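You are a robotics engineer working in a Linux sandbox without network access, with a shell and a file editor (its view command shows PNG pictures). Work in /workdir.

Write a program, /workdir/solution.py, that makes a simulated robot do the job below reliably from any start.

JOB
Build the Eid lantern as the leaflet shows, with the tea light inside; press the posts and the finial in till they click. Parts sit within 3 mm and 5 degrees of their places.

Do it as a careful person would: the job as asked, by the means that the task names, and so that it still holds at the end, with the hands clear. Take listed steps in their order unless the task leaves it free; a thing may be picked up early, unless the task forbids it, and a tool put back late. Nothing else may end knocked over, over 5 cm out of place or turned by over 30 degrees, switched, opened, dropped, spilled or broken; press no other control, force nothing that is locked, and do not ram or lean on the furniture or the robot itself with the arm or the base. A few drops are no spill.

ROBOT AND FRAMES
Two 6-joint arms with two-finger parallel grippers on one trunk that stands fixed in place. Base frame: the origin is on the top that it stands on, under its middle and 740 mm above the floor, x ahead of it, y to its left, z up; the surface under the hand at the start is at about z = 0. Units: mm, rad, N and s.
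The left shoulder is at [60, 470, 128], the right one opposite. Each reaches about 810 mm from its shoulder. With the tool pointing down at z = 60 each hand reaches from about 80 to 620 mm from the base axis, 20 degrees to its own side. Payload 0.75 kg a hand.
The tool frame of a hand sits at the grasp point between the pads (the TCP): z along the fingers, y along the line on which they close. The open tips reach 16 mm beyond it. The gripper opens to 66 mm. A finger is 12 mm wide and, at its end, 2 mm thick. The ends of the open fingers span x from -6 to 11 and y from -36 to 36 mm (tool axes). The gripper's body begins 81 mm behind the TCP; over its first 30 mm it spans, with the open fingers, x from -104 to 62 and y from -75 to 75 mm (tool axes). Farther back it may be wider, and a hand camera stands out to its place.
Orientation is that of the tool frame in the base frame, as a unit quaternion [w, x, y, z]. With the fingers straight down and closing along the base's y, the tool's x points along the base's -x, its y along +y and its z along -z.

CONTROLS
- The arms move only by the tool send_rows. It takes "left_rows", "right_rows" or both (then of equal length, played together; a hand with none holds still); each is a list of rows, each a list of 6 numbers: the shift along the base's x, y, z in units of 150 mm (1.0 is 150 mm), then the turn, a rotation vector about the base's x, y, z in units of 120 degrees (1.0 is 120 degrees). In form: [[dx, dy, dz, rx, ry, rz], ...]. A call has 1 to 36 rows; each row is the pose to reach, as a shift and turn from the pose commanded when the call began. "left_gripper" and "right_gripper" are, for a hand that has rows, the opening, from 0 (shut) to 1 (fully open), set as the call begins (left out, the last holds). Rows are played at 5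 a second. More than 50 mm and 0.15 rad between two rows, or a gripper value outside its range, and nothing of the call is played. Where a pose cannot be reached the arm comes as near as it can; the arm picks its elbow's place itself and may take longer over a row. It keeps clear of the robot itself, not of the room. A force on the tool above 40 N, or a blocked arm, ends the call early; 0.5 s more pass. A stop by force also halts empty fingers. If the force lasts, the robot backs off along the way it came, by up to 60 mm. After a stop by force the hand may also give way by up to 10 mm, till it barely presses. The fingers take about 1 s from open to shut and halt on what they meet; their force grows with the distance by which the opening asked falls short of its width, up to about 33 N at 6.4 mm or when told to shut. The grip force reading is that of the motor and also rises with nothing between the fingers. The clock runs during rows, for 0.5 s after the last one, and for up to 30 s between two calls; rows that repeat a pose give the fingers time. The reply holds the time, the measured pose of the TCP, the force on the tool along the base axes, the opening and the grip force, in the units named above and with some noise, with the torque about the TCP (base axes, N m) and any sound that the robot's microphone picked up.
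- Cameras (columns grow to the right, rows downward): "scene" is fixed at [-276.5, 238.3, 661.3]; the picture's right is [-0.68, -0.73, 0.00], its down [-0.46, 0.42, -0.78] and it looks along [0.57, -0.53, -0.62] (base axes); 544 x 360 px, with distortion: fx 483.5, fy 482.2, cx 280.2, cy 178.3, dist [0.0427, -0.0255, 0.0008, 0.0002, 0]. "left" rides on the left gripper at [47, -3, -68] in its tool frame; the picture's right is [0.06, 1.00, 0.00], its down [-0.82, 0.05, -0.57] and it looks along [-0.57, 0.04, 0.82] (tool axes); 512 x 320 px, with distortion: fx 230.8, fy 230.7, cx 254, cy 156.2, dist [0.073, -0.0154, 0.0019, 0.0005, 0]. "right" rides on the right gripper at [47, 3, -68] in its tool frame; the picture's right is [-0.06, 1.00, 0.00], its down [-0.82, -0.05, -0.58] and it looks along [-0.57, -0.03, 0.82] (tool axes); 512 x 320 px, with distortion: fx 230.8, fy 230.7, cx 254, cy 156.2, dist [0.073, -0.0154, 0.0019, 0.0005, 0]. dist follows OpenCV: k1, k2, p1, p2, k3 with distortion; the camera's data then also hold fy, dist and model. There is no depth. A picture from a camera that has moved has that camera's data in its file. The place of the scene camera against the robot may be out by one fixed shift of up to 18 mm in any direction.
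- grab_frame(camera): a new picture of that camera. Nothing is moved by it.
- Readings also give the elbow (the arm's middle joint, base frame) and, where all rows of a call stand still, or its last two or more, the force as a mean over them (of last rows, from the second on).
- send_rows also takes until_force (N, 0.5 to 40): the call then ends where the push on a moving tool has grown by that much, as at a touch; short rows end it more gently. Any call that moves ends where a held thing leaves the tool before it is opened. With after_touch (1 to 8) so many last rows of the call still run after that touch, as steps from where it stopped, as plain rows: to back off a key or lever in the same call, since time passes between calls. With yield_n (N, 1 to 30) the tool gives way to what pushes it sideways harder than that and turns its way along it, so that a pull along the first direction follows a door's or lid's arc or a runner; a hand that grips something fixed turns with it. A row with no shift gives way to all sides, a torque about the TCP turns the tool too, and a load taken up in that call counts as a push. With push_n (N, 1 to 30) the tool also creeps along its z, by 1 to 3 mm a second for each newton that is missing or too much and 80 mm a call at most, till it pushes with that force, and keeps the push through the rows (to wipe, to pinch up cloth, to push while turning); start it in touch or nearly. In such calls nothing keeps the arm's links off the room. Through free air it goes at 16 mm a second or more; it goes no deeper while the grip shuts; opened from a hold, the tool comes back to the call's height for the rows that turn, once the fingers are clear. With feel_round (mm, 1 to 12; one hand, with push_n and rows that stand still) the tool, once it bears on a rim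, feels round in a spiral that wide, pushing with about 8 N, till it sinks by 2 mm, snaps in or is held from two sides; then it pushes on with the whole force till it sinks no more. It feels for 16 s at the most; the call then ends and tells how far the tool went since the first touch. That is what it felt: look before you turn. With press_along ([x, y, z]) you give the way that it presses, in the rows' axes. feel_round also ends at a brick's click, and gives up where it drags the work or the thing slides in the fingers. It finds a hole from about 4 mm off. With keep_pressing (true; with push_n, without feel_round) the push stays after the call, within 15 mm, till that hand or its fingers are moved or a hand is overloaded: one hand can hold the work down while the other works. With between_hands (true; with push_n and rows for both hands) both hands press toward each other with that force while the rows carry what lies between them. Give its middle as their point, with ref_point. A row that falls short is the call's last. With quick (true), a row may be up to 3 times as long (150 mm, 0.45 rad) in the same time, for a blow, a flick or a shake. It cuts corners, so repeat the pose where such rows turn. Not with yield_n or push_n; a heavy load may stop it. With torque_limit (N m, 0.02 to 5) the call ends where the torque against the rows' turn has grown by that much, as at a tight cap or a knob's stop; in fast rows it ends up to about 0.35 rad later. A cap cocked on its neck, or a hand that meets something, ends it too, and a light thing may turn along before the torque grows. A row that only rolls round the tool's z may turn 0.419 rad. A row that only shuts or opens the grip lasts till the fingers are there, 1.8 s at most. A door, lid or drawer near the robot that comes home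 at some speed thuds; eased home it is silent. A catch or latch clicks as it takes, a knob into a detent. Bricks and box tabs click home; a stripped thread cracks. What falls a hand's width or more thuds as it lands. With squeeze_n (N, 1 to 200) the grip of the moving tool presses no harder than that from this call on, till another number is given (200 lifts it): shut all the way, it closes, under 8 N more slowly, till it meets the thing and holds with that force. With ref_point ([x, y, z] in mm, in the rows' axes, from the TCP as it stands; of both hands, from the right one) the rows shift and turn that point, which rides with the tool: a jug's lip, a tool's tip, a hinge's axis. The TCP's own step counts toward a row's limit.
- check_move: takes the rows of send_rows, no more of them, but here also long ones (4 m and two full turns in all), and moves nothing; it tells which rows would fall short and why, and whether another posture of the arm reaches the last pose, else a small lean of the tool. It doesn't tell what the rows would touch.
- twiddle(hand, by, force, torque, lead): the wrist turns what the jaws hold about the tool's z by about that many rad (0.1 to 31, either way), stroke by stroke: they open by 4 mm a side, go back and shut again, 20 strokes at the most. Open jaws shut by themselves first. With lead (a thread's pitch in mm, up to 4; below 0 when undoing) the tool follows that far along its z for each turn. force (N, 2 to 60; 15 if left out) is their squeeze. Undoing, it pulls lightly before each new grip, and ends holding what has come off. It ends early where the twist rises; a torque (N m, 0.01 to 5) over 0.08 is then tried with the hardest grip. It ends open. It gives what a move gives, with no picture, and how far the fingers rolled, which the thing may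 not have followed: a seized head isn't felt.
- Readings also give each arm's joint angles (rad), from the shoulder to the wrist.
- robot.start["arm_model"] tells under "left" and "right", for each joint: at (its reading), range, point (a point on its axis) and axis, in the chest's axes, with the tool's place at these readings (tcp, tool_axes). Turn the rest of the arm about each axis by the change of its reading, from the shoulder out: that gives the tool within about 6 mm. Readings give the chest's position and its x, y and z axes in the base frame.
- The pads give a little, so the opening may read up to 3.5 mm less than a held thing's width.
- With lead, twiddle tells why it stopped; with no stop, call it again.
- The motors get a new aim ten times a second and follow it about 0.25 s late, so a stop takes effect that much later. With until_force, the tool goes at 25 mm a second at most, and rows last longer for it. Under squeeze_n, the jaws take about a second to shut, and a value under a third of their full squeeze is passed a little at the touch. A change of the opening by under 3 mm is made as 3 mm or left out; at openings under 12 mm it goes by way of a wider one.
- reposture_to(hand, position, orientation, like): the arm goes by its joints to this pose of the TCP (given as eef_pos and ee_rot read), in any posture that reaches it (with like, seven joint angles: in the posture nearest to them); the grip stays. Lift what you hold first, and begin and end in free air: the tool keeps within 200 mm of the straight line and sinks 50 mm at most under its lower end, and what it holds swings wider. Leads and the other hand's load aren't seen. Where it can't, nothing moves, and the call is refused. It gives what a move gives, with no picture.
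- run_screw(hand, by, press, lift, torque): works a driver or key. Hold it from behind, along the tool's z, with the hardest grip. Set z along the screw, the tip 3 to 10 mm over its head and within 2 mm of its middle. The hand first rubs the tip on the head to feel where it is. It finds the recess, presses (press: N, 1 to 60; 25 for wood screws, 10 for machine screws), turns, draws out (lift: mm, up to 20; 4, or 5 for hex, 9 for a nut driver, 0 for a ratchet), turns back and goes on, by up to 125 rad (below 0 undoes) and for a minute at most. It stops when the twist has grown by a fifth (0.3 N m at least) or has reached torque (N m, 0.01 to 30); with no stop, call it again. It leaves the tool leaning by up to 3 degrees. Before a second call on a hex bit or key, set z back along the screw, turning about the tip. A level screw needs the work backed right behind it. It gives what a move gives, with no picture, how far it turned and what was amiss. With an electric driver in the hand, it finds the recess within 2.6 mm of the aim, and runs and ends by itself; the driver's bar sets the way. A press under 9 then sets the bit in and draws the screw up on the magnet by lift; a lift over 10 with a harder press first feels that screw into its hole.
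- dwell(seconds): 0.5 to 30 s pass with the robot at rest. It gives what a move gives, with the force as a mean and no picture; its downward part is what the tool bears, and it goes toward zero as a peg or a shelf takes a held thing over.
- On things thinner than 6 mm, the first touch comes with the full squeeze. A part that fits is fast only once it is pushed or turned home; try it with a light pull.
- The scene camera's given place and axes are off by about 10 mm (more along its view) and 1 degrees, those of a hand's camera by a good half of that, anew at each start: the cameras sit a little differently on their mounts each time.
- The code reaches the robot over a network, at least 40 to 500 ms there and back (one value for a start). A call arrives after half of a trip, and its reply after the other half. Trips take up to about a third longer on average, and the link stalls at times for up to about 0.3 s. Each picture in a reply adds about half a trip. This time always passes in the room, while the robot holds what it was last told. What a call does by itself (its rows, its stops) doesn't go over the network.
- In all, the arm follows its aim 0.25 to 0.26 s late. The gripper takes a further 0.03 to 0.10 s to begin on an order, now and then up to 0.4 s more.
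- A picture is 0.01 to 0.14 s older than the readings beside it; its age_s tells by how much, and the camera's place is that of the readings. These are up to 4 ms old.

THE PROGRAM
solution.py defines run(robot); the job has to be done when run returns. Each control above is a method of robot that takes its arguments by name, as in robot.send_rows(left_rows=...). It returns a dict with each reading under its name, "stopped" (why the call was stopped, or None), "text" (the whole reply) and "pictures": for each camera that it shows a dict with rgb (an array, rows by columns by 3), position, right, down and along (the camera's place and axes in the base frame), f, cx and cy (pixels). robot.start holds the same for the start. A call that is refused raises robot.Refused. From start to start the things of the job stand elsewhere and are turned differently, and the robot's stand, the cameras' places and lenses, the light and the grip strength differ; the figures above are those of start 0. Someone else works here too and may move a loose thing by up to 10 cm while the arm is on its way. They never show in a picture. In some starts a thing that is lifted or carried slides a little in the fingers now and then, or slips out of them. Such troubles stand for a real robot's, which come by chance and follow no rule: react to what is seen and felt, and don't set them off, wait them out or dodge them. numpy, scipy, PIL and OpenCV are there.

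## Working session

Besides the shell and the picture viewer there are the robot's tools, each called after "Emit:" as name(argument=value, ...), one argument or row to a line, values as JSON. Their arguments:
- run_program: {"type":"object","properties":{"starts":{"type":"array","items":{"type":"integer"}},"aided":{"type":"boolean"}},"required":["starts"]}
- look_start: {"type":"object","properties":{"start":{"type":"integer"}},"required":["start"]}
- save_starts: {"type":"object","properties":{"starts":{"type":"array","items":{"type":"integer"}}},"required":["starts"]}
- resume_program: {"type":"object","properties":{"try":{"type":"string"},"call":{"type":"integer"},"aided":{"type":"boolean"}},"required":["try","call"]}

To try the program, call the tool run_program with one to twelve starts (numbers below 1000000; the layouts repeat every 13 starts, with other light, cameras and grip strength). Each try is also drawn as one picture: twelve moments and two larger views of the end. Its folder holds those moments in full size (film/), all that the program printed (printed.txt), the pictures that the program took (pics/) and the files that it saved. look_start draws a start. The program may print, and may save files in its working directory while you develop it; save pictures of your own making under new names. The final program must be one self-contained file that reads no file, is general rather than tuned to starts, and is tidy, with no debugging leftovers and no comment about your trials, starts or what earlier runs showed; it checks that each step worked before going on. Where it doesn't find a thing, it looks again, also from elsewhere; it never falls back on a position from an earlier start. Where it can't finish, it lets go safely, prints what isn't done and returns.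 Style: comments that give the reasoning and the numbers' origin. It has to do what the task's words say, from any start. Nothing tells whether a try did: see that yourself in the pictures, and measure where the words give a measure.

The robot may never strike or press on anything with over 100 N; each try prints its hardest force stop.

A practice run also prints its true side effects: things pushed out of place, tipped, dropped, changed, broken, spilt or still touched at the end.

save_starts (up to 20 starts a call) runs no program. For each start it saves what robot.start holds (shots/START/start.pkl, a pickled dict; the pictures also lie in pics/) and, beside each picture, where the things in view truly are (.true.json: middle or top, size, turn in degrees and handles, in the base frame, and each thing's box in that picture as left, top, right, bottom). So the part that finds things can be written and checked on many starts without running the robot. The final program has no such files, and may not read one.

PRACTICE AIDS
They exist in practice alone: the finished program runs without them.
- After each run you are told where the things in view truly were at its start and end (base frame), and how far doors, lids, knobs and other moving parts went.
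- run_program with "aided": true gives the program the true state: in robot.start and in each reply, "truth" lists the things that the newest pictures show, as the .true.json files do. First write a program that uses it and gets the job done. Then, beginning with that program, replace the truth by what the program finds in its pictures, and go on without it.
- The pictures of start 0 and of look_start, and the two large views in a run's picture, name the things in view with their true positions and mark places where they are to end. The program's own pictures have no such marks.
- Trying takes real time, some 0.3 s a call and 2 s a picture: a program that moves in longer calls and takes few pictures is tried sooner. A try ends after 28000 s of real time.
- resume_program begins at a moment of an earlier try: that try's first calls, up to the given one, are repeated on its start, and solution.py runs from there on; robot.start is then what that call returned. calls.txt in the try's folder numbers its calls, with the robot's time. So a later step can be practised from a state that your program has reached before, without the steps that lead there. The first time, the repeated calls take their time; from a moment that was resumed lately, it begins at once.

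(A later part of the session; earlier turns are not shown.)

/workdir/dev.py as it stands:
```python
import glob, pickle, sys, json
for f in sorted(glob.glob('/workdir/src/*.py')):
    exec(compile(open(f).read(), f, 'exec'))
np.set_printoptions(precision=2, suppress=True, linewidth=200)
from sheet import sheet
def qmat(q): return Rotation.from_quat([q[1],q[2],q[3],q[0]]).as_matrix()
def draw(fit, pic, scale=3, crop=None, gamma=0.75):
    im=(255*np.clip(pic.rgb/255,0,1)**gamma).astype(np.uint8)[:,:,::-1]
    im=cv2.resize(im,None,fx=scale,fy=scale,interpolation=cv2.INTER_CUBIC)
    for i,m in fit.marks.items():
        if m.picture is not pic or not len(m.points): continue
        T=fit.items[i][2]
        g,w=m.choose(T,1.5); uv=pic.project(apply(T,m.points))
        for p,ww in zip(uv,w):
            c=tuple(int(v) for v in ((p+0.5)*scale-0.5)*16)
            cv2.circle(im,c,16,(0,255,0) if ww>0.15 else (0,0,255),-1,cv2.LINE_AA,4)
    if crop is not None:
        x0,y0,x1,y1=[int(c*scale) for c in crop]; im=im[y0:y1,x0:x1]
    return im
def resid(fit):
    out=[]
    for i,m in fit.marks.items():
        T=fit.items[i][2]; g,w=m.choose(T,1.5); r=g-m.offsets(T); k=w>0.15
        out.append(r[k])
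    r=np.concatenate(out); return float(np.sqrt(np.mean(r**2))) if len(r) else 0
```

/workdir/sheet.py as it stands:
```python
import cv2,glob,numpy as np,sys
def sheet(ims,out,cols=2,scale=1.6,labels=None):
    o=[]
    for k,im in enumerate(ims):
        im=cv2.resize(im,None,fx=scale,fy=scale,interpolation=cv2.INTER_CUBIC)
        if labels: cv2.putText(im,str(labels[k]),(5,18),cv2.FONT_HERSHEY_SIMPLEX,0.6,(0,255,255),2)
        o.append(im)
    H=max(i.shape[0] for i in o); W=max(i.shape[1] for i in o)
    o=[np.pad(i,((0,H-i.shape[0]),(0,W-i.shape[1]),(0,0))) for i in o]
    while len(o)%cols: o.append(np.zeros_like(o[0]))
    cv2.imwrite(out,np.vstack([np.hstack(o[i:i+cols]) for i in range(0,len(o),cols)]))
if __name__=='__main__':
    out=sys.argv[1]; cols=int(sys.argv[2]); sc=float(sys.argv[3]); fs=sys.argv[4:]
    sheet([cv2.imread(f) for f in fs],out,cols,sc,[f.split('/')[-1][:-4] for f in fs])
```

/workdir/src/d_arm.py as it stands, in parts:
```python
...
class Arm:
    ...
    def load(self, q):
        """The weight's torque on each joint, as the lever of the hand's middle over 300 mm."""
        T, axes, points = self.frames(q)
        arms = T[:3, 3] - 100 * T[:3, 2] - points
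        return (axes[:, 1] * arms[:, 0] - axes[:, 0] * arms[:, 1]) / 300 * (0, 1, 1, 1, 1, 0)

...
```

Emit:
run_program(
  starts=[1,4,5,6,7,8,9,10,11,12],
  aided=true,
)

```text
start 1: the program ran to its end; ended at 34 s after 21 calls; force stops 0; side effects: none; picture: runs/013_start1/film.png
truly, at the start (base frame, mm): lantern base middle [344.0, -171.0, 11.0], turned -43.0 degrees; green lantern panel middle [431.0, 12.0, 57.0], turned -87.0 degrees; purple lantern panel middle [397.0, 10.0, 57.0], turned -87.0 degrees; purple lantern panel middle [329.0, 5.0, 57.0], turned -87.0 degrees; green lantern panel middle [363.0, 7.0, 57.0], turned -87.0 degrees; battery tea light middle [475.0, -136.0, 18.0], turned -58.0 degrees; lantern roof middle [409.0, -403.0, 37.0], turned -2.0 degrees; lantern post middle [222.0, 27.0, 65.0], turned -87.0 degrees; lantern post middle [225.0, -29.0, 65.0], turned -87.0 degrees; lantern post middle [277.0, 30.0, 65.0], turned -87.0 degrees; lantern post middle [280.0, -26.0, 65.0], turned -87.0 degrees; crescent finial middle [302.0, -471.0, 17.0], turned 158.0 degrees; lantern parts rack middle [318.0, 5.0, 11.0], turned -87.0 degrees; green t-shirt middle [304.0, 208.0, 23.0], its own corners (two of the hem, then the upper outer ends) [[215.0, 188.0, 2.0], [285.0, 129.0, 15.0], [359.0, 120.0, 11.0], [269.0, 309.0, 1.0]], the middle of its top edge [411.0, 175.0, 14.0], 24% lying open; lantern parts board middle [288.0, -455.0, 10.0], turned -88.0 degrees; lantern leaflet middle [618.0, -236.0, 133.0], turned -90.0 degrees
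truly, at the end (base frame, mm): lantern base middle [344.0, -171.0, 11.0], turned -43.0 degrees; green lantern panel middle [431.0, 12.0, 57.0], turned -87.0 degrees; purple lantern panel middle [397.0, 10.0, 57.0], turned -87.0 degrees; purple lantern panel middle [329.0, 5.0, 57.0], turned -87.0 degrees; green lantern panel middle [363.0, 7.0, 57.0], turned -87.0 degrees; battery tea light middle [475.0, -136.0, 18.0], turned -58.0 degrees; lantern roof middle [409.0, -403.0, 37.0], turned -2.0 degrees; lantern post middle [222.0, 27.0, 65.0], turned -87.0 degrees; lantern post middle [225.0, -29.0, 65.0], turned -87.0 degrees; lantern post middle [277.0, 30.0, 65.0], turned -87.0 degrees; lantern post middle [280.0, -26.0, 65.0], turned -87.0 degrees; crescent finial middle [302.0, -471.0, 17.0], turned 158.0 degrees; lantern parts rack middle [318.0, 5.0, 11.0], turned -87.0 degrees; lantern leaflet middle [618.0, -236.0, 133.0], turned -90.0 degrees; green t-shirt middle [304.0, 208.0, 23.0], its own corners (two of the hem, then the upper outer ends) [[215.0, 188.0, 2.0], [285.0, 129.0, 15.0], [359.0, 120.0, 11.0], [269.0, 309.0, 1.0]], the middle of its top edge [411.0, 175.0, 14.0], 24% lying open; lantern parts board middle [288.0, -455.0, 10.0], turned -88.0 degrees

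start 4: the program ran to its end; ended at 37 s after 23 calls; force stops 0; side effects: none; picture: runs/013_start4/film.png
truly, at the start (base frame, mm): lantern base middle [281.0, -191.0, 11.0], turned 177.0 degrees; green lantern panel middle [462.0, -46.0, 57.0], turned -96.0 degrees; purple lantern panel middle [428.0, -43.0, 57.0], turned -96.0 degrees; purple lantern panel middle [360.0, -36.0, 57.0], turned -96.0 degrees; green lantern panel middle [394.0, -40.0, 57.0], turned -96.0 degrees; battery tea light middle [349.0, -537.0, 18.0], turned -109.0 degrees; lantern roof middle [376.0, -325.0, 39.0], turned -88.0 degrees; lantern post middle [258.0, 2.0, 65.0], turned -96.0 degrees; lantern post middle [252.0, -54.0, 65.0], turned -96.0 degrees; lantern post middle [312.0, -4.0, 65.0], turned -96.0 degrees; lantern post middle [307.0, -59.0, 65.0], turned -96.0 degrees; crescent finial middle [203.0, -482.0, 9.0], turned 40.0 degrees; lantern parts rack middle [349.0, -35.0, 11.0], turned -96.0 degrees; green t-shirt middle [304.0, 208.0, 23.0], its own corners (two of the hem, then the upper outer ends) [[215.0, 188.0, 2.0], [285.0, 129.0, 15.0], [359.0, 120.0, 11.0], [269.0, 309.0, 1.0]], the middle of its top edge [411.0, 175.0, 14.0], 24% lying open; lantern parts board middle [325.0, -405.0, 10.0], turned -90.0 degrees; lantern leaflet middle [612.0, -211.0, 133.0], turned -92.0 degrees
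truly, at the end (base frame, mm): lantern base middle [281.0, -191.0, 11.0], turned 177.0 degrees; green lantern panel middle [462.0, -46.0, 57.0], turned -96.0 degrees; purple lantern panel middle [428.0, -43.0, 57.0], turned -96.0 degrees; purple lantern panel middle [360.0, -36.0, 57.0], turned -96.0 degrees; green lantern panel middle [394.0, -40.0, 57.0], turned -96.0 degrees; battery tea light middle [349.0, -537.0, 18.0], turned -109.0 degrees; lantern roof middle [376.0, -325.0, 39.0], turned -88.0 degrees; lantern post middle [258.0, 2.0, 65.0], turned -96.0 degrees; lantern post middle [252.0, -54.0, 65.0], turned -96.0 degrees; lantern post middle [312.0, -4.0, 65.0], turned -96.0 degrees; lantern post middle [307.0, -59.0, 65.0], turned -96.0 degrees; lantern parts rack middle [349.0, -35.0, 11.0], turned -96.0 degrees; lantern parts board middle [325.0, -405.0, 10.0], turned -90.0 degrees; green t-shirt middle [304.0, 208.0, 23.0], its own corners (two of the hem, then the upper outer ends) [[215.0, 188.0, 2.0], [285.0, 129.0, 15.0], [359.0, 120.0, 11.0], [269.0, 309.0, 1.0]], the middle of its top edge [411.0, 175.0, 14.0], 24% lying open; lantern leaflet middle [612.0, -211.0, 133.0], turned -92.0 degrees

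start 5: the program ran to its end; ended at 36 s after 21 calls; force stops 0; side effects: none; picture: runs/013_start5/film.png
truly, at the start (base frame, mm): lantern base middle [274.0, -146.0, 11.0], turned 178.0 degrees; green lantern panel middle [318.0, 32.0, 57.0], turned -89.0 degrees; purple lantern panel middle [284.0, 31.0, 57.0], turned -89.0 degrees; purple lantern panel middle [216.0, 31.0, 57.0], turned -89.0 degrees; green lantern panel middle [250.0, 31.0, 57.0], turned -89.0 degrees; battery tea light middle [409.0, -83.0, 18.0], turned -82.0 degrees; lantern roof middle [350.0, -438.0, 37.0], turned -121.0 degrees; lantern post middle [110.0, 57.0, 65.0], turned -89.0 degrees; lantern post middle [111.0, 1.0, 65.0], turned -89.0 degrees; lantern post middle [165.0, 58.0, 65.0], turned -89.0 degrees; lantern post middle [166.0, 2.0, 65.0], turned -89.0 degrees; crescent finial middle [94.0, -329.0, 9.0], turned 139.0 degrees; lantern parts rack middle [205.0, 31.0, 11.0], turned -89.0 degrees; lantern parts board middle [272.0, -367.0, 10.0], turned -68.0 degrees; green t-shirt middle [254.0, 258.0, 23.0], its own corners (two of the hem, then the upper outer ends) [[165.0, 238.0, 2.0], [235.0, 179.0, 15.0], [309.0, 170.0, 11.0], [219.0, 359.0, 1.0]], the middle of its top edge [361.0, 225.0, 14.0], 24% lying open; lantern leaflet middle [560.0, -200.0, 133.0], turned -92.0 degrees
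truly, at the end (base frame, mm): lantern base middle [274.0, -146.0, 11.0], turned 178.0 degrees; green lantern panel middle [318.0, 32.0, 57.0], turned -89.0 degrees; purple lantern panel middle [284.0, 31.0, 57.0], turned -89.0 degrees; purple lantern panel middle [216.0, 31.0, 57.0], turned -89.0 degrees; green lantern panel middle [250.0, 31.0, 57.0], turned -89.0 degrees; battery tea light middle [409.0, -83.0, 18.0], turned -82.0 degrees; lantern roof middle [350.0, -438.0, 37.0], turned -121.0 degrees; lantern post middle [110.0, 57.0, 65.0], turned -89.0 degrees; lantern post middle [111.0, 1.0, 65.0], turned -89.0 degrees; lantern post middle [165.0, 58.0, 65.0], turned -89.0 degrees; lantern post middle [166.0, 2.0, 65.0], turned -89.0 degrees; crescent finial middle [94.0, -329.0, 9.0], turned 139.0 degrees; lantern parts rack middle [205.0, 31.0, 11.0], turned -89.0 degrees; lantern parts board middle [272.0, -367.0, 10.0], turned -68.0 degrees; lantern leaflet middle [560.0, -200.0, 133.0], turned -92.0 degrees; green t-shirt middle [254.0, 258.0, 23.0], its own corners (two of the hem, then the upper outer ends) [[165.0, 238.0, 2.0], [235.0, 179.0, 15.0], [309.0, 170.0, 11.0], [219.0, 359.0, 1.0]], the middle of its top edge [361.0, 225.0, 14.0], 24% lying open

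start 6: the program ran to its end; ended at 35 s after 21 calls; force stops 0; side effects: none; picture: runs/013_start6/film.png
truly, at the start (base frame, mm): lantern base middle [338.0, -187.0, 11.0], turned -96.0 degrees; green lantern panel middle [402.0, 19.0, 57.0], turned -95.0 degrees; purple lantern panel middle [368.0, 22.0, 57.0], turned -95.0 degrees; purple lantern panel middle [300.0, 28.0, 57.0], turned -95.0 degrees; green lantern panel middle [334.0, 25.0, 57.0], turned -95.0 degrees; battery tea light middle [145.0, -158.0, 18.0], turned 165.0 degrees; lantern roof middle [319.0, -487.0, 37.0], turned -119.0 degrees; lantern post middle [198.0, 65.0, 65.0], turned -95.0 degrees; lantern post middle [193.0, 10.0, 65.0], turned -95.0 degrees; lantern post middle [252.0, 60.0, 65.0], turned -95.0 degrees; lantern post middle [247.0, 5.0, 65.0], turned -95.0 degrees; crescent finial middle [353.0, -372.0, 17.0], turned -174.0 degrees; lantern parts rack middle [290.0, 29.0, 11.0], turned -95.0 degrees; lantern parts board middle [280.0, -383.0, 10.0], turned -113.0 degrees; green t-shirt middle [304.0, 258.0, 23.0], its own corners (two of the hem, then the upper outer ends) [[215.0, 238.0, 2.0], [285.0, 179.0, 15.0], [359.0, 170.0, 11.0], [269.0, 359.0, 1.0]], the middle of its top edge [411.0, 225.0, 14.0], 24% lying open; lantern leaflet middle [587.0, -235.0, 133.0], turned -90.0 degrees
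truly, at the end (base frame, mm): lantern base middle [338.0, -187.0, 11.0], turned -96.0 degrees; green lantern panel middle [402.0, 19.0, 57.0], turned -95.0 degrees; purple lantern panel middle [368.0, 22.0, 57.0], turned -95.0 degrees; purple lantern panel middle [300.0, 28.0, 57.0], turned -95.0 degrees; green lantern panel middle [334.0, 25.0, 57.0], turned -95.0 degrees; battery tea light middle [145.0, -158.0, 18.0], turned 165.0 degrees; lantern roof middle [319.0, -487.0, 37.0], turned -119.0 degrees; lantern post middle [198.0, 65.0, 65.0], turned -95.0 degrees; lantern post middle [193.0, 10.0, 65.0], turned -95.0 degrees; lantern post middle [252.0, 60.0, 65.0], turned -95.0 degrees; lantern post middle [247.0, 5.0, 65.0], turned -95.0 degrees; crescent finial middle [353.0, -372.0, 17.0], turned -174.0 degrees; lantern parts board middle [280.0, -383.0, 10.0], turned -113.0 degrees; lantern leaflet middle [587.0, -235.0, 133.0], turned -90.0 degrees; lantern parts rack middle [290.0, 29.0, 11.0], turned -95.0 degrees; green t-shirt middle [304.0, 258.0, 23.0], its own corners (two of the hem, then the upper outer ends) [[215.0, 238.0, 2.0], [285.0, 179.0, 15.0], [359.0, 170.0, 11.0], [269.0, 359.0, 1.0]], the middle of its top edge [411.0, 225.0, 14.0], 24% lying open

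start 7: the program ran to its end; ended at 46 s after 23 calls; force stops 0; side effects: none; picture: runs/013_start7/film.png
truly, at the start (base frame, mm): lantern base middle [372.0, -252.0, 11.0], turned 140.0 degrees; green lantern panel middle [381.0, -18.0, 57.0], turned -94.0 degrees; purple lantern panel middle [347.0, -16.0, 57.0], turned -94.0 degrees; purple lantern panel middle [279.0, -11.0, 57.0], turned -94.0 degrees; green lantern panel middle [313.0, -13.0, 57.0], turned -94.0 degrees; battery tea light middle [126.0, -339.0, 18.0], turned 2.0 degrees; lantern roof middle [384.0, -474.0, 39.0], turned 73.0 degrees; lantern post middle [175.0, 24.0, 65.0], turned -94.0 degrees; lantern post middle [172.0, -32.0, 65.0], turned -94.0 degrees; lantern post middle [230.0, 20.0, 65.0], turned -94.0 degrees; lantern post middle [226.0, -36.0, 65.0], turned -94.0 degrees; crescent finial middle [233.0, -281.0, 9.0], turned -175.0 degrees; lantern parts rack middle [268.0, -11.0, 11.0], turned -94.0 degrees; lantern parts board middle [313.0, -444.0, 10.0], turned -92.0 degrees; green t-shirt middle [304.0, 208.0, 23.0], its own corners (two of the hem, then the upper outer ends) [[215.0, 188.0, 2.0], [285.0, 129.0, 15.0], [359.0, 120.0, 11.0], [269.0, 309.0, 1.0]], the middle of its top edge [411.0, 175.0, 14.0], 24% lying open; lantern leaflet middle [584.0, -268.0, 133.0], turned -91.0 degrees
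truly, at the end (base frame, mm): lantern base middle [372.0, -252.0, 11.0], turned 140.0 degrees; green lantern panel middle [381.0, -18.0, 57.0], turned -94.0 degrees; purple lantern panel middle [347.0, -16.0, 57.0], turned -94.0 degrees; purple lantern panel middle [279.0, -11.0, 57.0], turned -94.0 degrees; green lantern panel middle [313.0, -13.0, 57.0], turned -94.0 degrees; battery tea light middle [126.0, -339.0, 18.0], turned 2.0 degrees; lantern roof middle [384.0, -474.0, 39.0], turned 73.0 degrees; lantern post middle [175.0, 24.0, 65.0], turned -94.0 degrees; lantern post middle [172.0, -32.0, 65.0], turned -94.0 degrees; lantern post middle [230.0, 20.0, 65.0], turned -94.0 degrees; lantern post middle [226.0, -36.0, 65.0], turned -94.0 degrees; crescent finial middle [233.0, -281.0, 9.0], turned -175.0 degrees; lantern leaflet middle [584.0, -268.0, 133.0], turned -91.0 degrees; lantern parts board middle [313.0, -444.0, 10.0], turned -92.0 degrees; lantern parts rack middle [268.0, -11.0, 11.0], turned -94.0 degrees; green t-shirt middle [304.0, 208.0, 23.0], its own corners (two of the hem, then the upper outer ends) [[215.0, 188.0, 2.0], [285.0, 129.0, 15.0], [359.0, 120.0, 11.0], [269.0, 309.0, 1.0]], the middle of its top edge [411.0, 175.0, 14.0], 24% lying open

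start 8: the program ran to its end; ended at 43 s after 23 calls; force stops 0; side effects: none; picture: runs/013_start8/film.png
truly, at the start (base frame, mm): lantern base middle [281.0, -224.0, 11.0], turned -102.0 degrees; green lantern panel middle [381.0, -54.0, 57.0], turned -106.0 degrees; purple lantern panel middle [348.0, -45.0, 57.0], turned -106.0 degrees; purple lantern panel middle [283.0, -26.0, 57.0], turned -106.0 degrees; green lantern panel middle [316.0, -35.0, 57.0], turned -106.0 degrees; battery tea light middle [397.0, -202.0, 18.0], turned -54.0 degrees; lantern roof middle [386.0, -456.0, 37.0], turned 0.0 degrees; lantern post middle [190.0, 31.0, 65.0], turned -106.0 degrees; lantern post middle [174.0, -23.0, 65.0], turned -106.0 degrees; lantern post middle [242.0, 16.0, 65.0], turned -106.0 degrees; lantern post middle [226.0, -38.0, 65.0], turned -106.0 degrees; crescent finial middle [459.0, -275.0, 9.0], turned 101.0 degrees; lantern parts rack middle [273.0, -23.0, 11.0], turned -106.0 degrees; green t-shirt middle [304.0, 208.0, 23.0], its own corners (two of the hem, then the upper outer ends) [[215.0, 188.0, 2.0], [285.0, 129.0, 15.0], [359.0, 120.0, 11.0], [269.0, 309.0, 1.0]], the middle of its top edge [411.0, 175.0, 14.0], 24% lying open; lantern parts board middle [295.0, -395.0, 10.0], turned -96.0 degrees; lantern leaflet middle [605.0, -221.0, 133.0], turned -90.0 degrees
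truly, at the end (base frame, mm): lantern base middle [281.0, -224.0, 11.0], turned -102.0 degrees; green lantern panel middle [381.0, -54.0, 57.0], turned -106.0 degrees; purple lantern panel middle [348.0, -45.0, 57.0], turned -106.0 degrees; purple lantern panel middle [283.0, -26.0, 57.0], turned -106.0 degrees; green lantern panel middle [316.0, -35.0, 57.0], turned -106.0 degrees; battery tea light middle [397.0, -202.0, 18.0], turned -54.0 degrees; lantern roof middle [386.0, -456.0, 37.0], turned 0.0 degrees; lantern post middle [190.0, 31.0, 65.0], turned -106.0 degrees; lantern post middle [174.0, -23.0, 65.0], turned -106.0 degrees; lantern post middle [242.0, 16.0, 65.0], turned -106.0 degrees; lantern post middle [226.0, -38.0, 65.0], turned -106.0 degrees; crescent finial middle [459.0, -275.0, 9.0], turned 101.0 degrees; lantern parts board middle [295.0, -395.0, 10.0], turned -96.0 degrees; lantern parts rack middle [273.0, -23.0, 11.0], turned -106.0 degrees; lantern leaflet middle [605.0, -221.0, 133.0], turned -90.0 degrees; green t-shirt middle [304.0, 208.0, 23.0], its own corners (two of the hem, then the upper outer ends) [[215.0, 188.0, 2.0], [285.0, 129.0, 15.0], [359.0, 120.0, 11.0], [269.0, 309.0, 1.0]], the middle of its top edge [411.0, 175.0, 14.0], 24% lying open

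start 9: the program ran to its end; ended at 33 s after 23 calls; force stops 0; side effects: none; picture: runs/013_start9/film.png
truly, at the start (base frame, mm): lantern base middle [367.0, -228.0, 11.0], turned 6.0 degrees; green lantern panel middle [350.0, -14.0, 57.0], turned -79.0 degrees; purple lantern panel middle [317.0, -20.0, 57.0], turned -79.0 degrees; purple lantern panel middle [250.0, -34.0, 57.0], turned -79.0 degrees; green lantern panel middle [283.0, -27.0, 57.0], turned -79.0 degrees; battery tea light middle [239.0, -374.0, 26.0], turned 86.0 degrees; lantern roof middle [388.0, -434.0, 39.0], turned 162.0 degrees; lantern post middle [141.0, -27.0, 65.0], turned -79.0 degrees; lantern post middle [152.0, -82.0, 65.0], turned -79.0 degrees; lantern post middle [195.0, -16.0, 65.0], turned -79.0 degrees; lantern post middle [206.0, -71.0, 65.0], turned -79.0 degrees; crescent finial middle [271.0, -523.0, 9.0], turned 141.0 degrees; green t-shirt middle [304.0, 208.0, 23.0], its own corners (two of the hem, then the upper outer ends) [[215.0, 188.0, 2.0], [285.0, 129.0, 15.0], [359.0, 120.0, 11.0], [269.0, 309.0, 1.0]], the middle of its top edge [411.0, 175.0, 14.0], 24% lying open; lantern parts board middle [280.0, -409.0, 10.0], turned -90.0 degrees; lantern leaflet middle [619.0, -220.0, 133.0], turned -90.0 degrees
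truly, at the end (base frame, mm): lantern base middle [367.0, -228.0, 11.0], turned 6.0 degrees; green lantern panel middle [350.0, -14.0, 57.0], turned -79.0 degrees; purple lantern panel middle [317.0, -20.0, 57.0], turned -79.0 degrees; purple lantern panel middle [250.0, -34.0, 57.0], turned -79.0 degrees; green lantern panel middle [283.0, -27.0, 57.0], turned -79.0 degrees; battery tea light middle [239.0, -374.0, 26.0], turned 86.0 degrees; lantern roof middle [388.0, -434.0, 39.0], turned 162.0 degrees; lantern post middle [141.0, -27.0, 65.0], turned -79.0 degrees; lantern post middle [152.0, -82.0, 65.0], turned -79.0 degrees; lantern post middle [195.0, -16.0, 65.0], turned -79.0 degrees; lantern post middle [206.0, -71.0, 65.0], turned -79.0 degrees; crescent finial middle [271.0, -523.0, 9.0], turned 141.0 degrees; lantern parts board middle [280.0, -409.0, 10.0], turned -90.0 degrees; lantern leaflet middle [619.0, -220.0, 133.0], turned -90.0 degrees; lantern parts rack middle [240.0, -36.0, 11.0], turned -79.0 degrees; green t-shirt middle [304.0, 208.0, 23.0], its own corners (two of the hem, then the upper outer ends) [[215.0, 188.0, 2.0], [285.0, 129.0, 15.0], [359.0, 120.0, 11.0], [269.0, 309.0, 1.0]], the middle of its top edge [411.0, 175.0, 14.0], 24% lying open

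start 10: the program ran to its end; ended at 35 s after 21 calls; force stops 0; side effects: none; picture: runs/013_start10/film.png
truly, at the start (base frame, mm): lantern base middle [386.0, -207.0, 11.0], turned 75.0 degrees; green lantern panel middle [336.0, 7.0, 57.0], turned -86.0 degrees; purple lantern panel middle [302.0, 5.0, 57.0], turned -86.0 degrees; purple lantern panel middle [234.0, -1.0, 57.0], turned -86.0 degrees; green lantern panel middle [268.0, 2.0, 57.0], turned -86.0 degrees; battery tea light middle [245.0, -347.0, 26.0], turned -134.0 degrees; lantern roof middle [190.0, -162.0, 31.0], turned 107.0 degrees; lantern post middle [126.0, 19.0, 65.0], turned -86.0 degrees; lantern post middle [131.0, -37.0, 65.0], turned -86.0 degrees; lantern post middle [181.0, 23.0, 65.0], turned -86.0 degrees; lantern post middle [186.0, -33.0, 65.0], turned -86.0 degrees; crescent finial middle [424.0, -365.0, 9.0], turned -32.0 degrees; lantern parts rack middle [223.0, -2.0, 11.0], turned -86.0 degrees; lantern leaflet middle [571.0, -110.0, 133.0], turned -90.0 degrees; lantern parts board middle [285.0, -377.0, 10.0], turned -88.0 degrees; green t-shirt middle [254.0, 258.0, 23.0], its own corners (two of the hem, then the upper outer ends) [[165.0, 238.0, 2.0], [235.0, 179.0, 15.0], [309.0, 170.0, 11.0], [219.0, 359.0, 1.0]], the middle of its top edge [361.0, 225.0, 14.0], 24% lying open
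truly, at the end (base frame, mm): lantern base middle [386.0, -207.0, 11.0], turned 75.0 degrees; green lantern panel middle [336.0, 7.0, 57.0], turned -86.0 degrees; purple lantern panel middle [302.0, 5.0, 57.0], turned -86.0 degrees; purple lantern panel middle [234.0, -1.0, 57.0], turned -86.0 degrees; green lantern panel middle [268.0, 2.0, 57.0], turned -86.0 degrees; battery tea light middle [245.0, -347.0, 26.0], turned -134.0 degrees; lantern roof middle [190.0, -162.0, 31.0], turned 107.0 degrees; lantern post middle [126.0, 19.0, 65.0], turned -86.0 degrees; lantern post middle [131.0, -37.0, 65.0], turned -86.0 degrees; lantern post middle [181.0, 23.0, 65.0], turned -86.0 degrees; lantern post middle [186.0, -33.0, 65.0], turned -86.0 degrees; crescent finial middle [424.0, -365.0, 9.0], turned -32.0 degrees; lantern leaflet middle [571.0, -110.0, 133.0], turned -90.0 degrees; lantern parts board middle [285.0, -377.0, 10.0], turned -88.0 degrees; lantern parts rack middle [223.0, -2.0, 11.0], turned -86.0 degrees; green t-shirt middle [254.0, 258.0, 23.0], its own corners (two of the hem, then the upper outer ends) [[165.0, 238.0, 2.0], [235.0, 179.0, 15.0], [309.0, 170.0, 11.0], [219.0, 359.0, 1.0]], the middle of its top edge [361.0, 225.0, 14.0], 24% lying open

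start 11: the program ran to its end; ended at 37 s after 23 calls; force stops 0; side effects: none; picture: runs/013_start11/film.png
truly, at the start (base frame, mm): lantern base middle [402.0, -250.0, 11.0], turned -7.0 degrees; green lantern panel middle [415.0, -57.0, 57.0], turned -91.0 degrees; purple lantern panel middle [382.0, -57.0, 57.0], turned -91.0 degrees; purple lantern panel middle [314.0, -56.0, 57.0], turned -91.0 degrees; green lantern panel middle [348.0, -57.0, 57.0], turned -91.0 degrees; battery tea light middle [409.0, -365.0, 26.0], turned -110.0 degrees; lantern roof middle [167.0, -213.0, 31.0], turned -14.0 degrees; lantern post middle [208.0, -27.0, 65.0], turned -91.0 degrees; lantern post middle [207.0, -83.0, 65.0], turned -91.0 degrees; lantern post middle [263.0, -27.0, 65.0], turned -91.0 degrees; lantern post middle [262.0, -83.0, 65.0], turned -91.0 degrees; crescent finial middle [373.0, -458.0, 17.0], turned 154.0 degrees; lantern parts board middle [308.0, -423.0, 10.0], turned -94.0 degrees; lantern leaflet middle [604.0, -239.0, 133.0], turned -90.0 degrees; green t-shirt middle [304.0, 208.0, 23.0], its own corners (two of the hem, then the upper outer ends) [[215.0, 188.0, 2.0], [285.0, 129.0, 15.0], [359.0, 120.0, 11.0], [269.0, 309.0, 1.0]], the middle of its top edge [411.0, 175.0, 14.0], 24% lying open; lantern parts rack middle [303.0, -56.0, 11.0], turned -91.0 degrees
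truly, at the end (base frame, mm): lantern base middle [402.0, -250.0, 11.0], turned -7.0 degrees; green lantern panel middle [415.0, -57.0, 57.0], turned -91.0 degrees; purple lantern panel middle [382.0, -57.0, 57.0], turned -91.0 degrees; purple lantern panel middle [314.0, -56.0, 57.0], turned -91.0 degrees; green lantern panel middle [348.0, -57.0, 57.0], turned -91.0 degrees; battery tea light middle [409.0, -365.0, 26.0], turned -110.0 degrees; lantern roof middle [167.0, -213.0, 31.0], turned -14.0 degrees; lantern post middle [208.0, -27.0, 65.0], turned -91.0 degrees; lantern post middle [207.0, -83.0, 65.0], turned -91.0 degrees; lantern post middle [263.0, -27.0, 65.0], turned -91.0 degrees; lantern post middle [262.0, -83.0, 65.0], turned -91.0 degrees; crescent finial middle [373.0, -458.0, 17.0], turned 154.0 degrees; lantern leaflet middle [604.0, -239.0, 133.0], turned -90.0 degrees; lantern parts board middle [308.0, -423.0, 10.0], turned -94.0 degrees; lantern parts rack middle [303.0, -56.0, 11.0], turned -91.0 degrees; green t-shirt middle [304.0, 208.0, 23.0], its own corners (two of the hem, then the upper outer ends) [[215.0, 188.0, 2.0], [285.0, 129.0, 15.0], [359.0, 120.0, 11.0], [269.0, 309.0, 1.0]], the middle of its top edge [411.0, 175.0, 14.0], 24% lying open

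start 12: the program ran to its end; ended at 36 s after 23 calls; force stops 0; side effects: none; picture: runs/013_start12/film.png
truly, at the start (base frame, mm): lantern base middle [285.0, -191.0, 11.0], turned 174.0 degrees; green lantern panel middle [417.0, -26.0, 57.0], turned -101.0 degrees; purple lantern panel middle [384.0, -19.0, 57.0], turned -101.0 degrees; purple lantern panel middle [317.0, -6.0, 57.0], turned -101.0 degrees; green lantern panel middle [350.0, -12.0, 57.0], turned -101.0 degrees; battery tea light middle [93.0, -231.0, 18.0], turned -60.0 degrees; lantern roof middle [327.0, -416.0, 39.0], turned -116.0 degrees; lantern post middle [219.0, 42.0, 65.0], turned -101.0 degrees; lantern post middle [208.0, -13.0, 65.0], turned -101.0 degrees; lantern post middle [273.0, 32.0, 65.0], turned -101.0 degrees; lantern post middle [262.0, -23.0, 65.0], turned -101.0 degrees; crescent finial middle [392.0, -230.0, 9.0], turned 143.0 degrees; green t-shirt middle [254.0, 258.0, 23.0], its own corners (two of the hem, then the upper outer ends) [[165.0, 238.0, 2.0], [235.0, 179.0, 15.0], [309.0, 170.0, 11.0], [219.0, 359.0, 1.0]], the middle of its top edge [361.0, 225.0, 14.0], 24% lying open; lantern parts board middle [311.0, -390.0, 10.0], turned -88.0 degrees; lantern leaflet middle [569.0, -170.0, 133.0], turned -90.0 degrees
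truly, at the end (base frame, mm): lantern base middle [285.0, -191.0, 11.0], turned 174.0 degrees; green lantern panel middle [417.0, -26.0, 57.0], turned -101.0 degrees; purple lantern panel middle [384.0, -19.0, 57.0], turned -101.0 degrees; purple lantern panel middle [317.0, -6.0, 57.0], turned -101.0 degrees; green lantern panel middle [350.0, -12.0, 57.0], turned -101.0 degrees; battery tea light middle [93.0, -231.0, 18.0], turned -60.0 degrees; lantern roof middle [327.0, -416.0, 39.0], turned -116.0 degrees; lantern post middle [219.0, 42.0, 65.0], turned -101.0 degrees; lantern post middle [208.0, -13.0, 65.0], turned -101.0 degrees; lantern post middle [273.0, 32.0, 65.0], turned -101.0 degrees; lantern post middle [262.0, -23.0, 65.0], turned -101.0 degrees; crescent finial middle [392.0, -230.0, 9.0], turned 143.0 degrees; lantern parts rack middle [306.0, -4.0, 11.0], turned -101.0 degrees; lantern parts board middle [311.0, -390.0, 10.0], turned -88.0 degrees; lantern leaflet middle [569.0, -170.0, 133.0], turned -90.0 degrees; green t-shirt middle [254.0, 258.0, 23.0], its own corners (two of the hem, then the upper outer ends) [[165.0, 238.0, 2.0], [235.0, 179.0, 15.0], [309.0, 170.0, 11.0], [219.0, 359.0, 1.0]], the middle of its top edge [361.0, 225.0, 14.0], 24% lying open
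```

```bash
cd /workdir; head -qn1 runs/013_*/log.txt
```

```text
reposture_to t: 6.2
reposture_to t: 6.5
reposture_to t: 4.7
reposture_to t: 4.2
reposture_to t: 6.1
reposture_to t: 6.3
reposture_to t: 6.2
reposture_to t: 7.5
reposture_to t: 7.3
reposture_to t: 4.0
```

```bash
cd /workdir; cat >> dev.py <<'EOF'
class Fake:
    def __init__(s,n): s.start=pickle.load(open(f'/workdir/shots/{n}/start.pkl','rb'))
def survey_data(n):
    f=sorted(glob.glob(f'/workdir/runs/01[23]_start{n}/out.pkl'))[-1]
    return pickle.load(open(f,'rb'))
EOF
python3 - <<'EOF'
exec(open('/workdir/dev.py').read())
D=survey_data(8)
sheet([d['data']['rgb'][:,:,::-1] for d in D[:9]],'tmp/s.png',3,1.0,[d['view'] for d in D])
EOF
```

```text
(no output)
```

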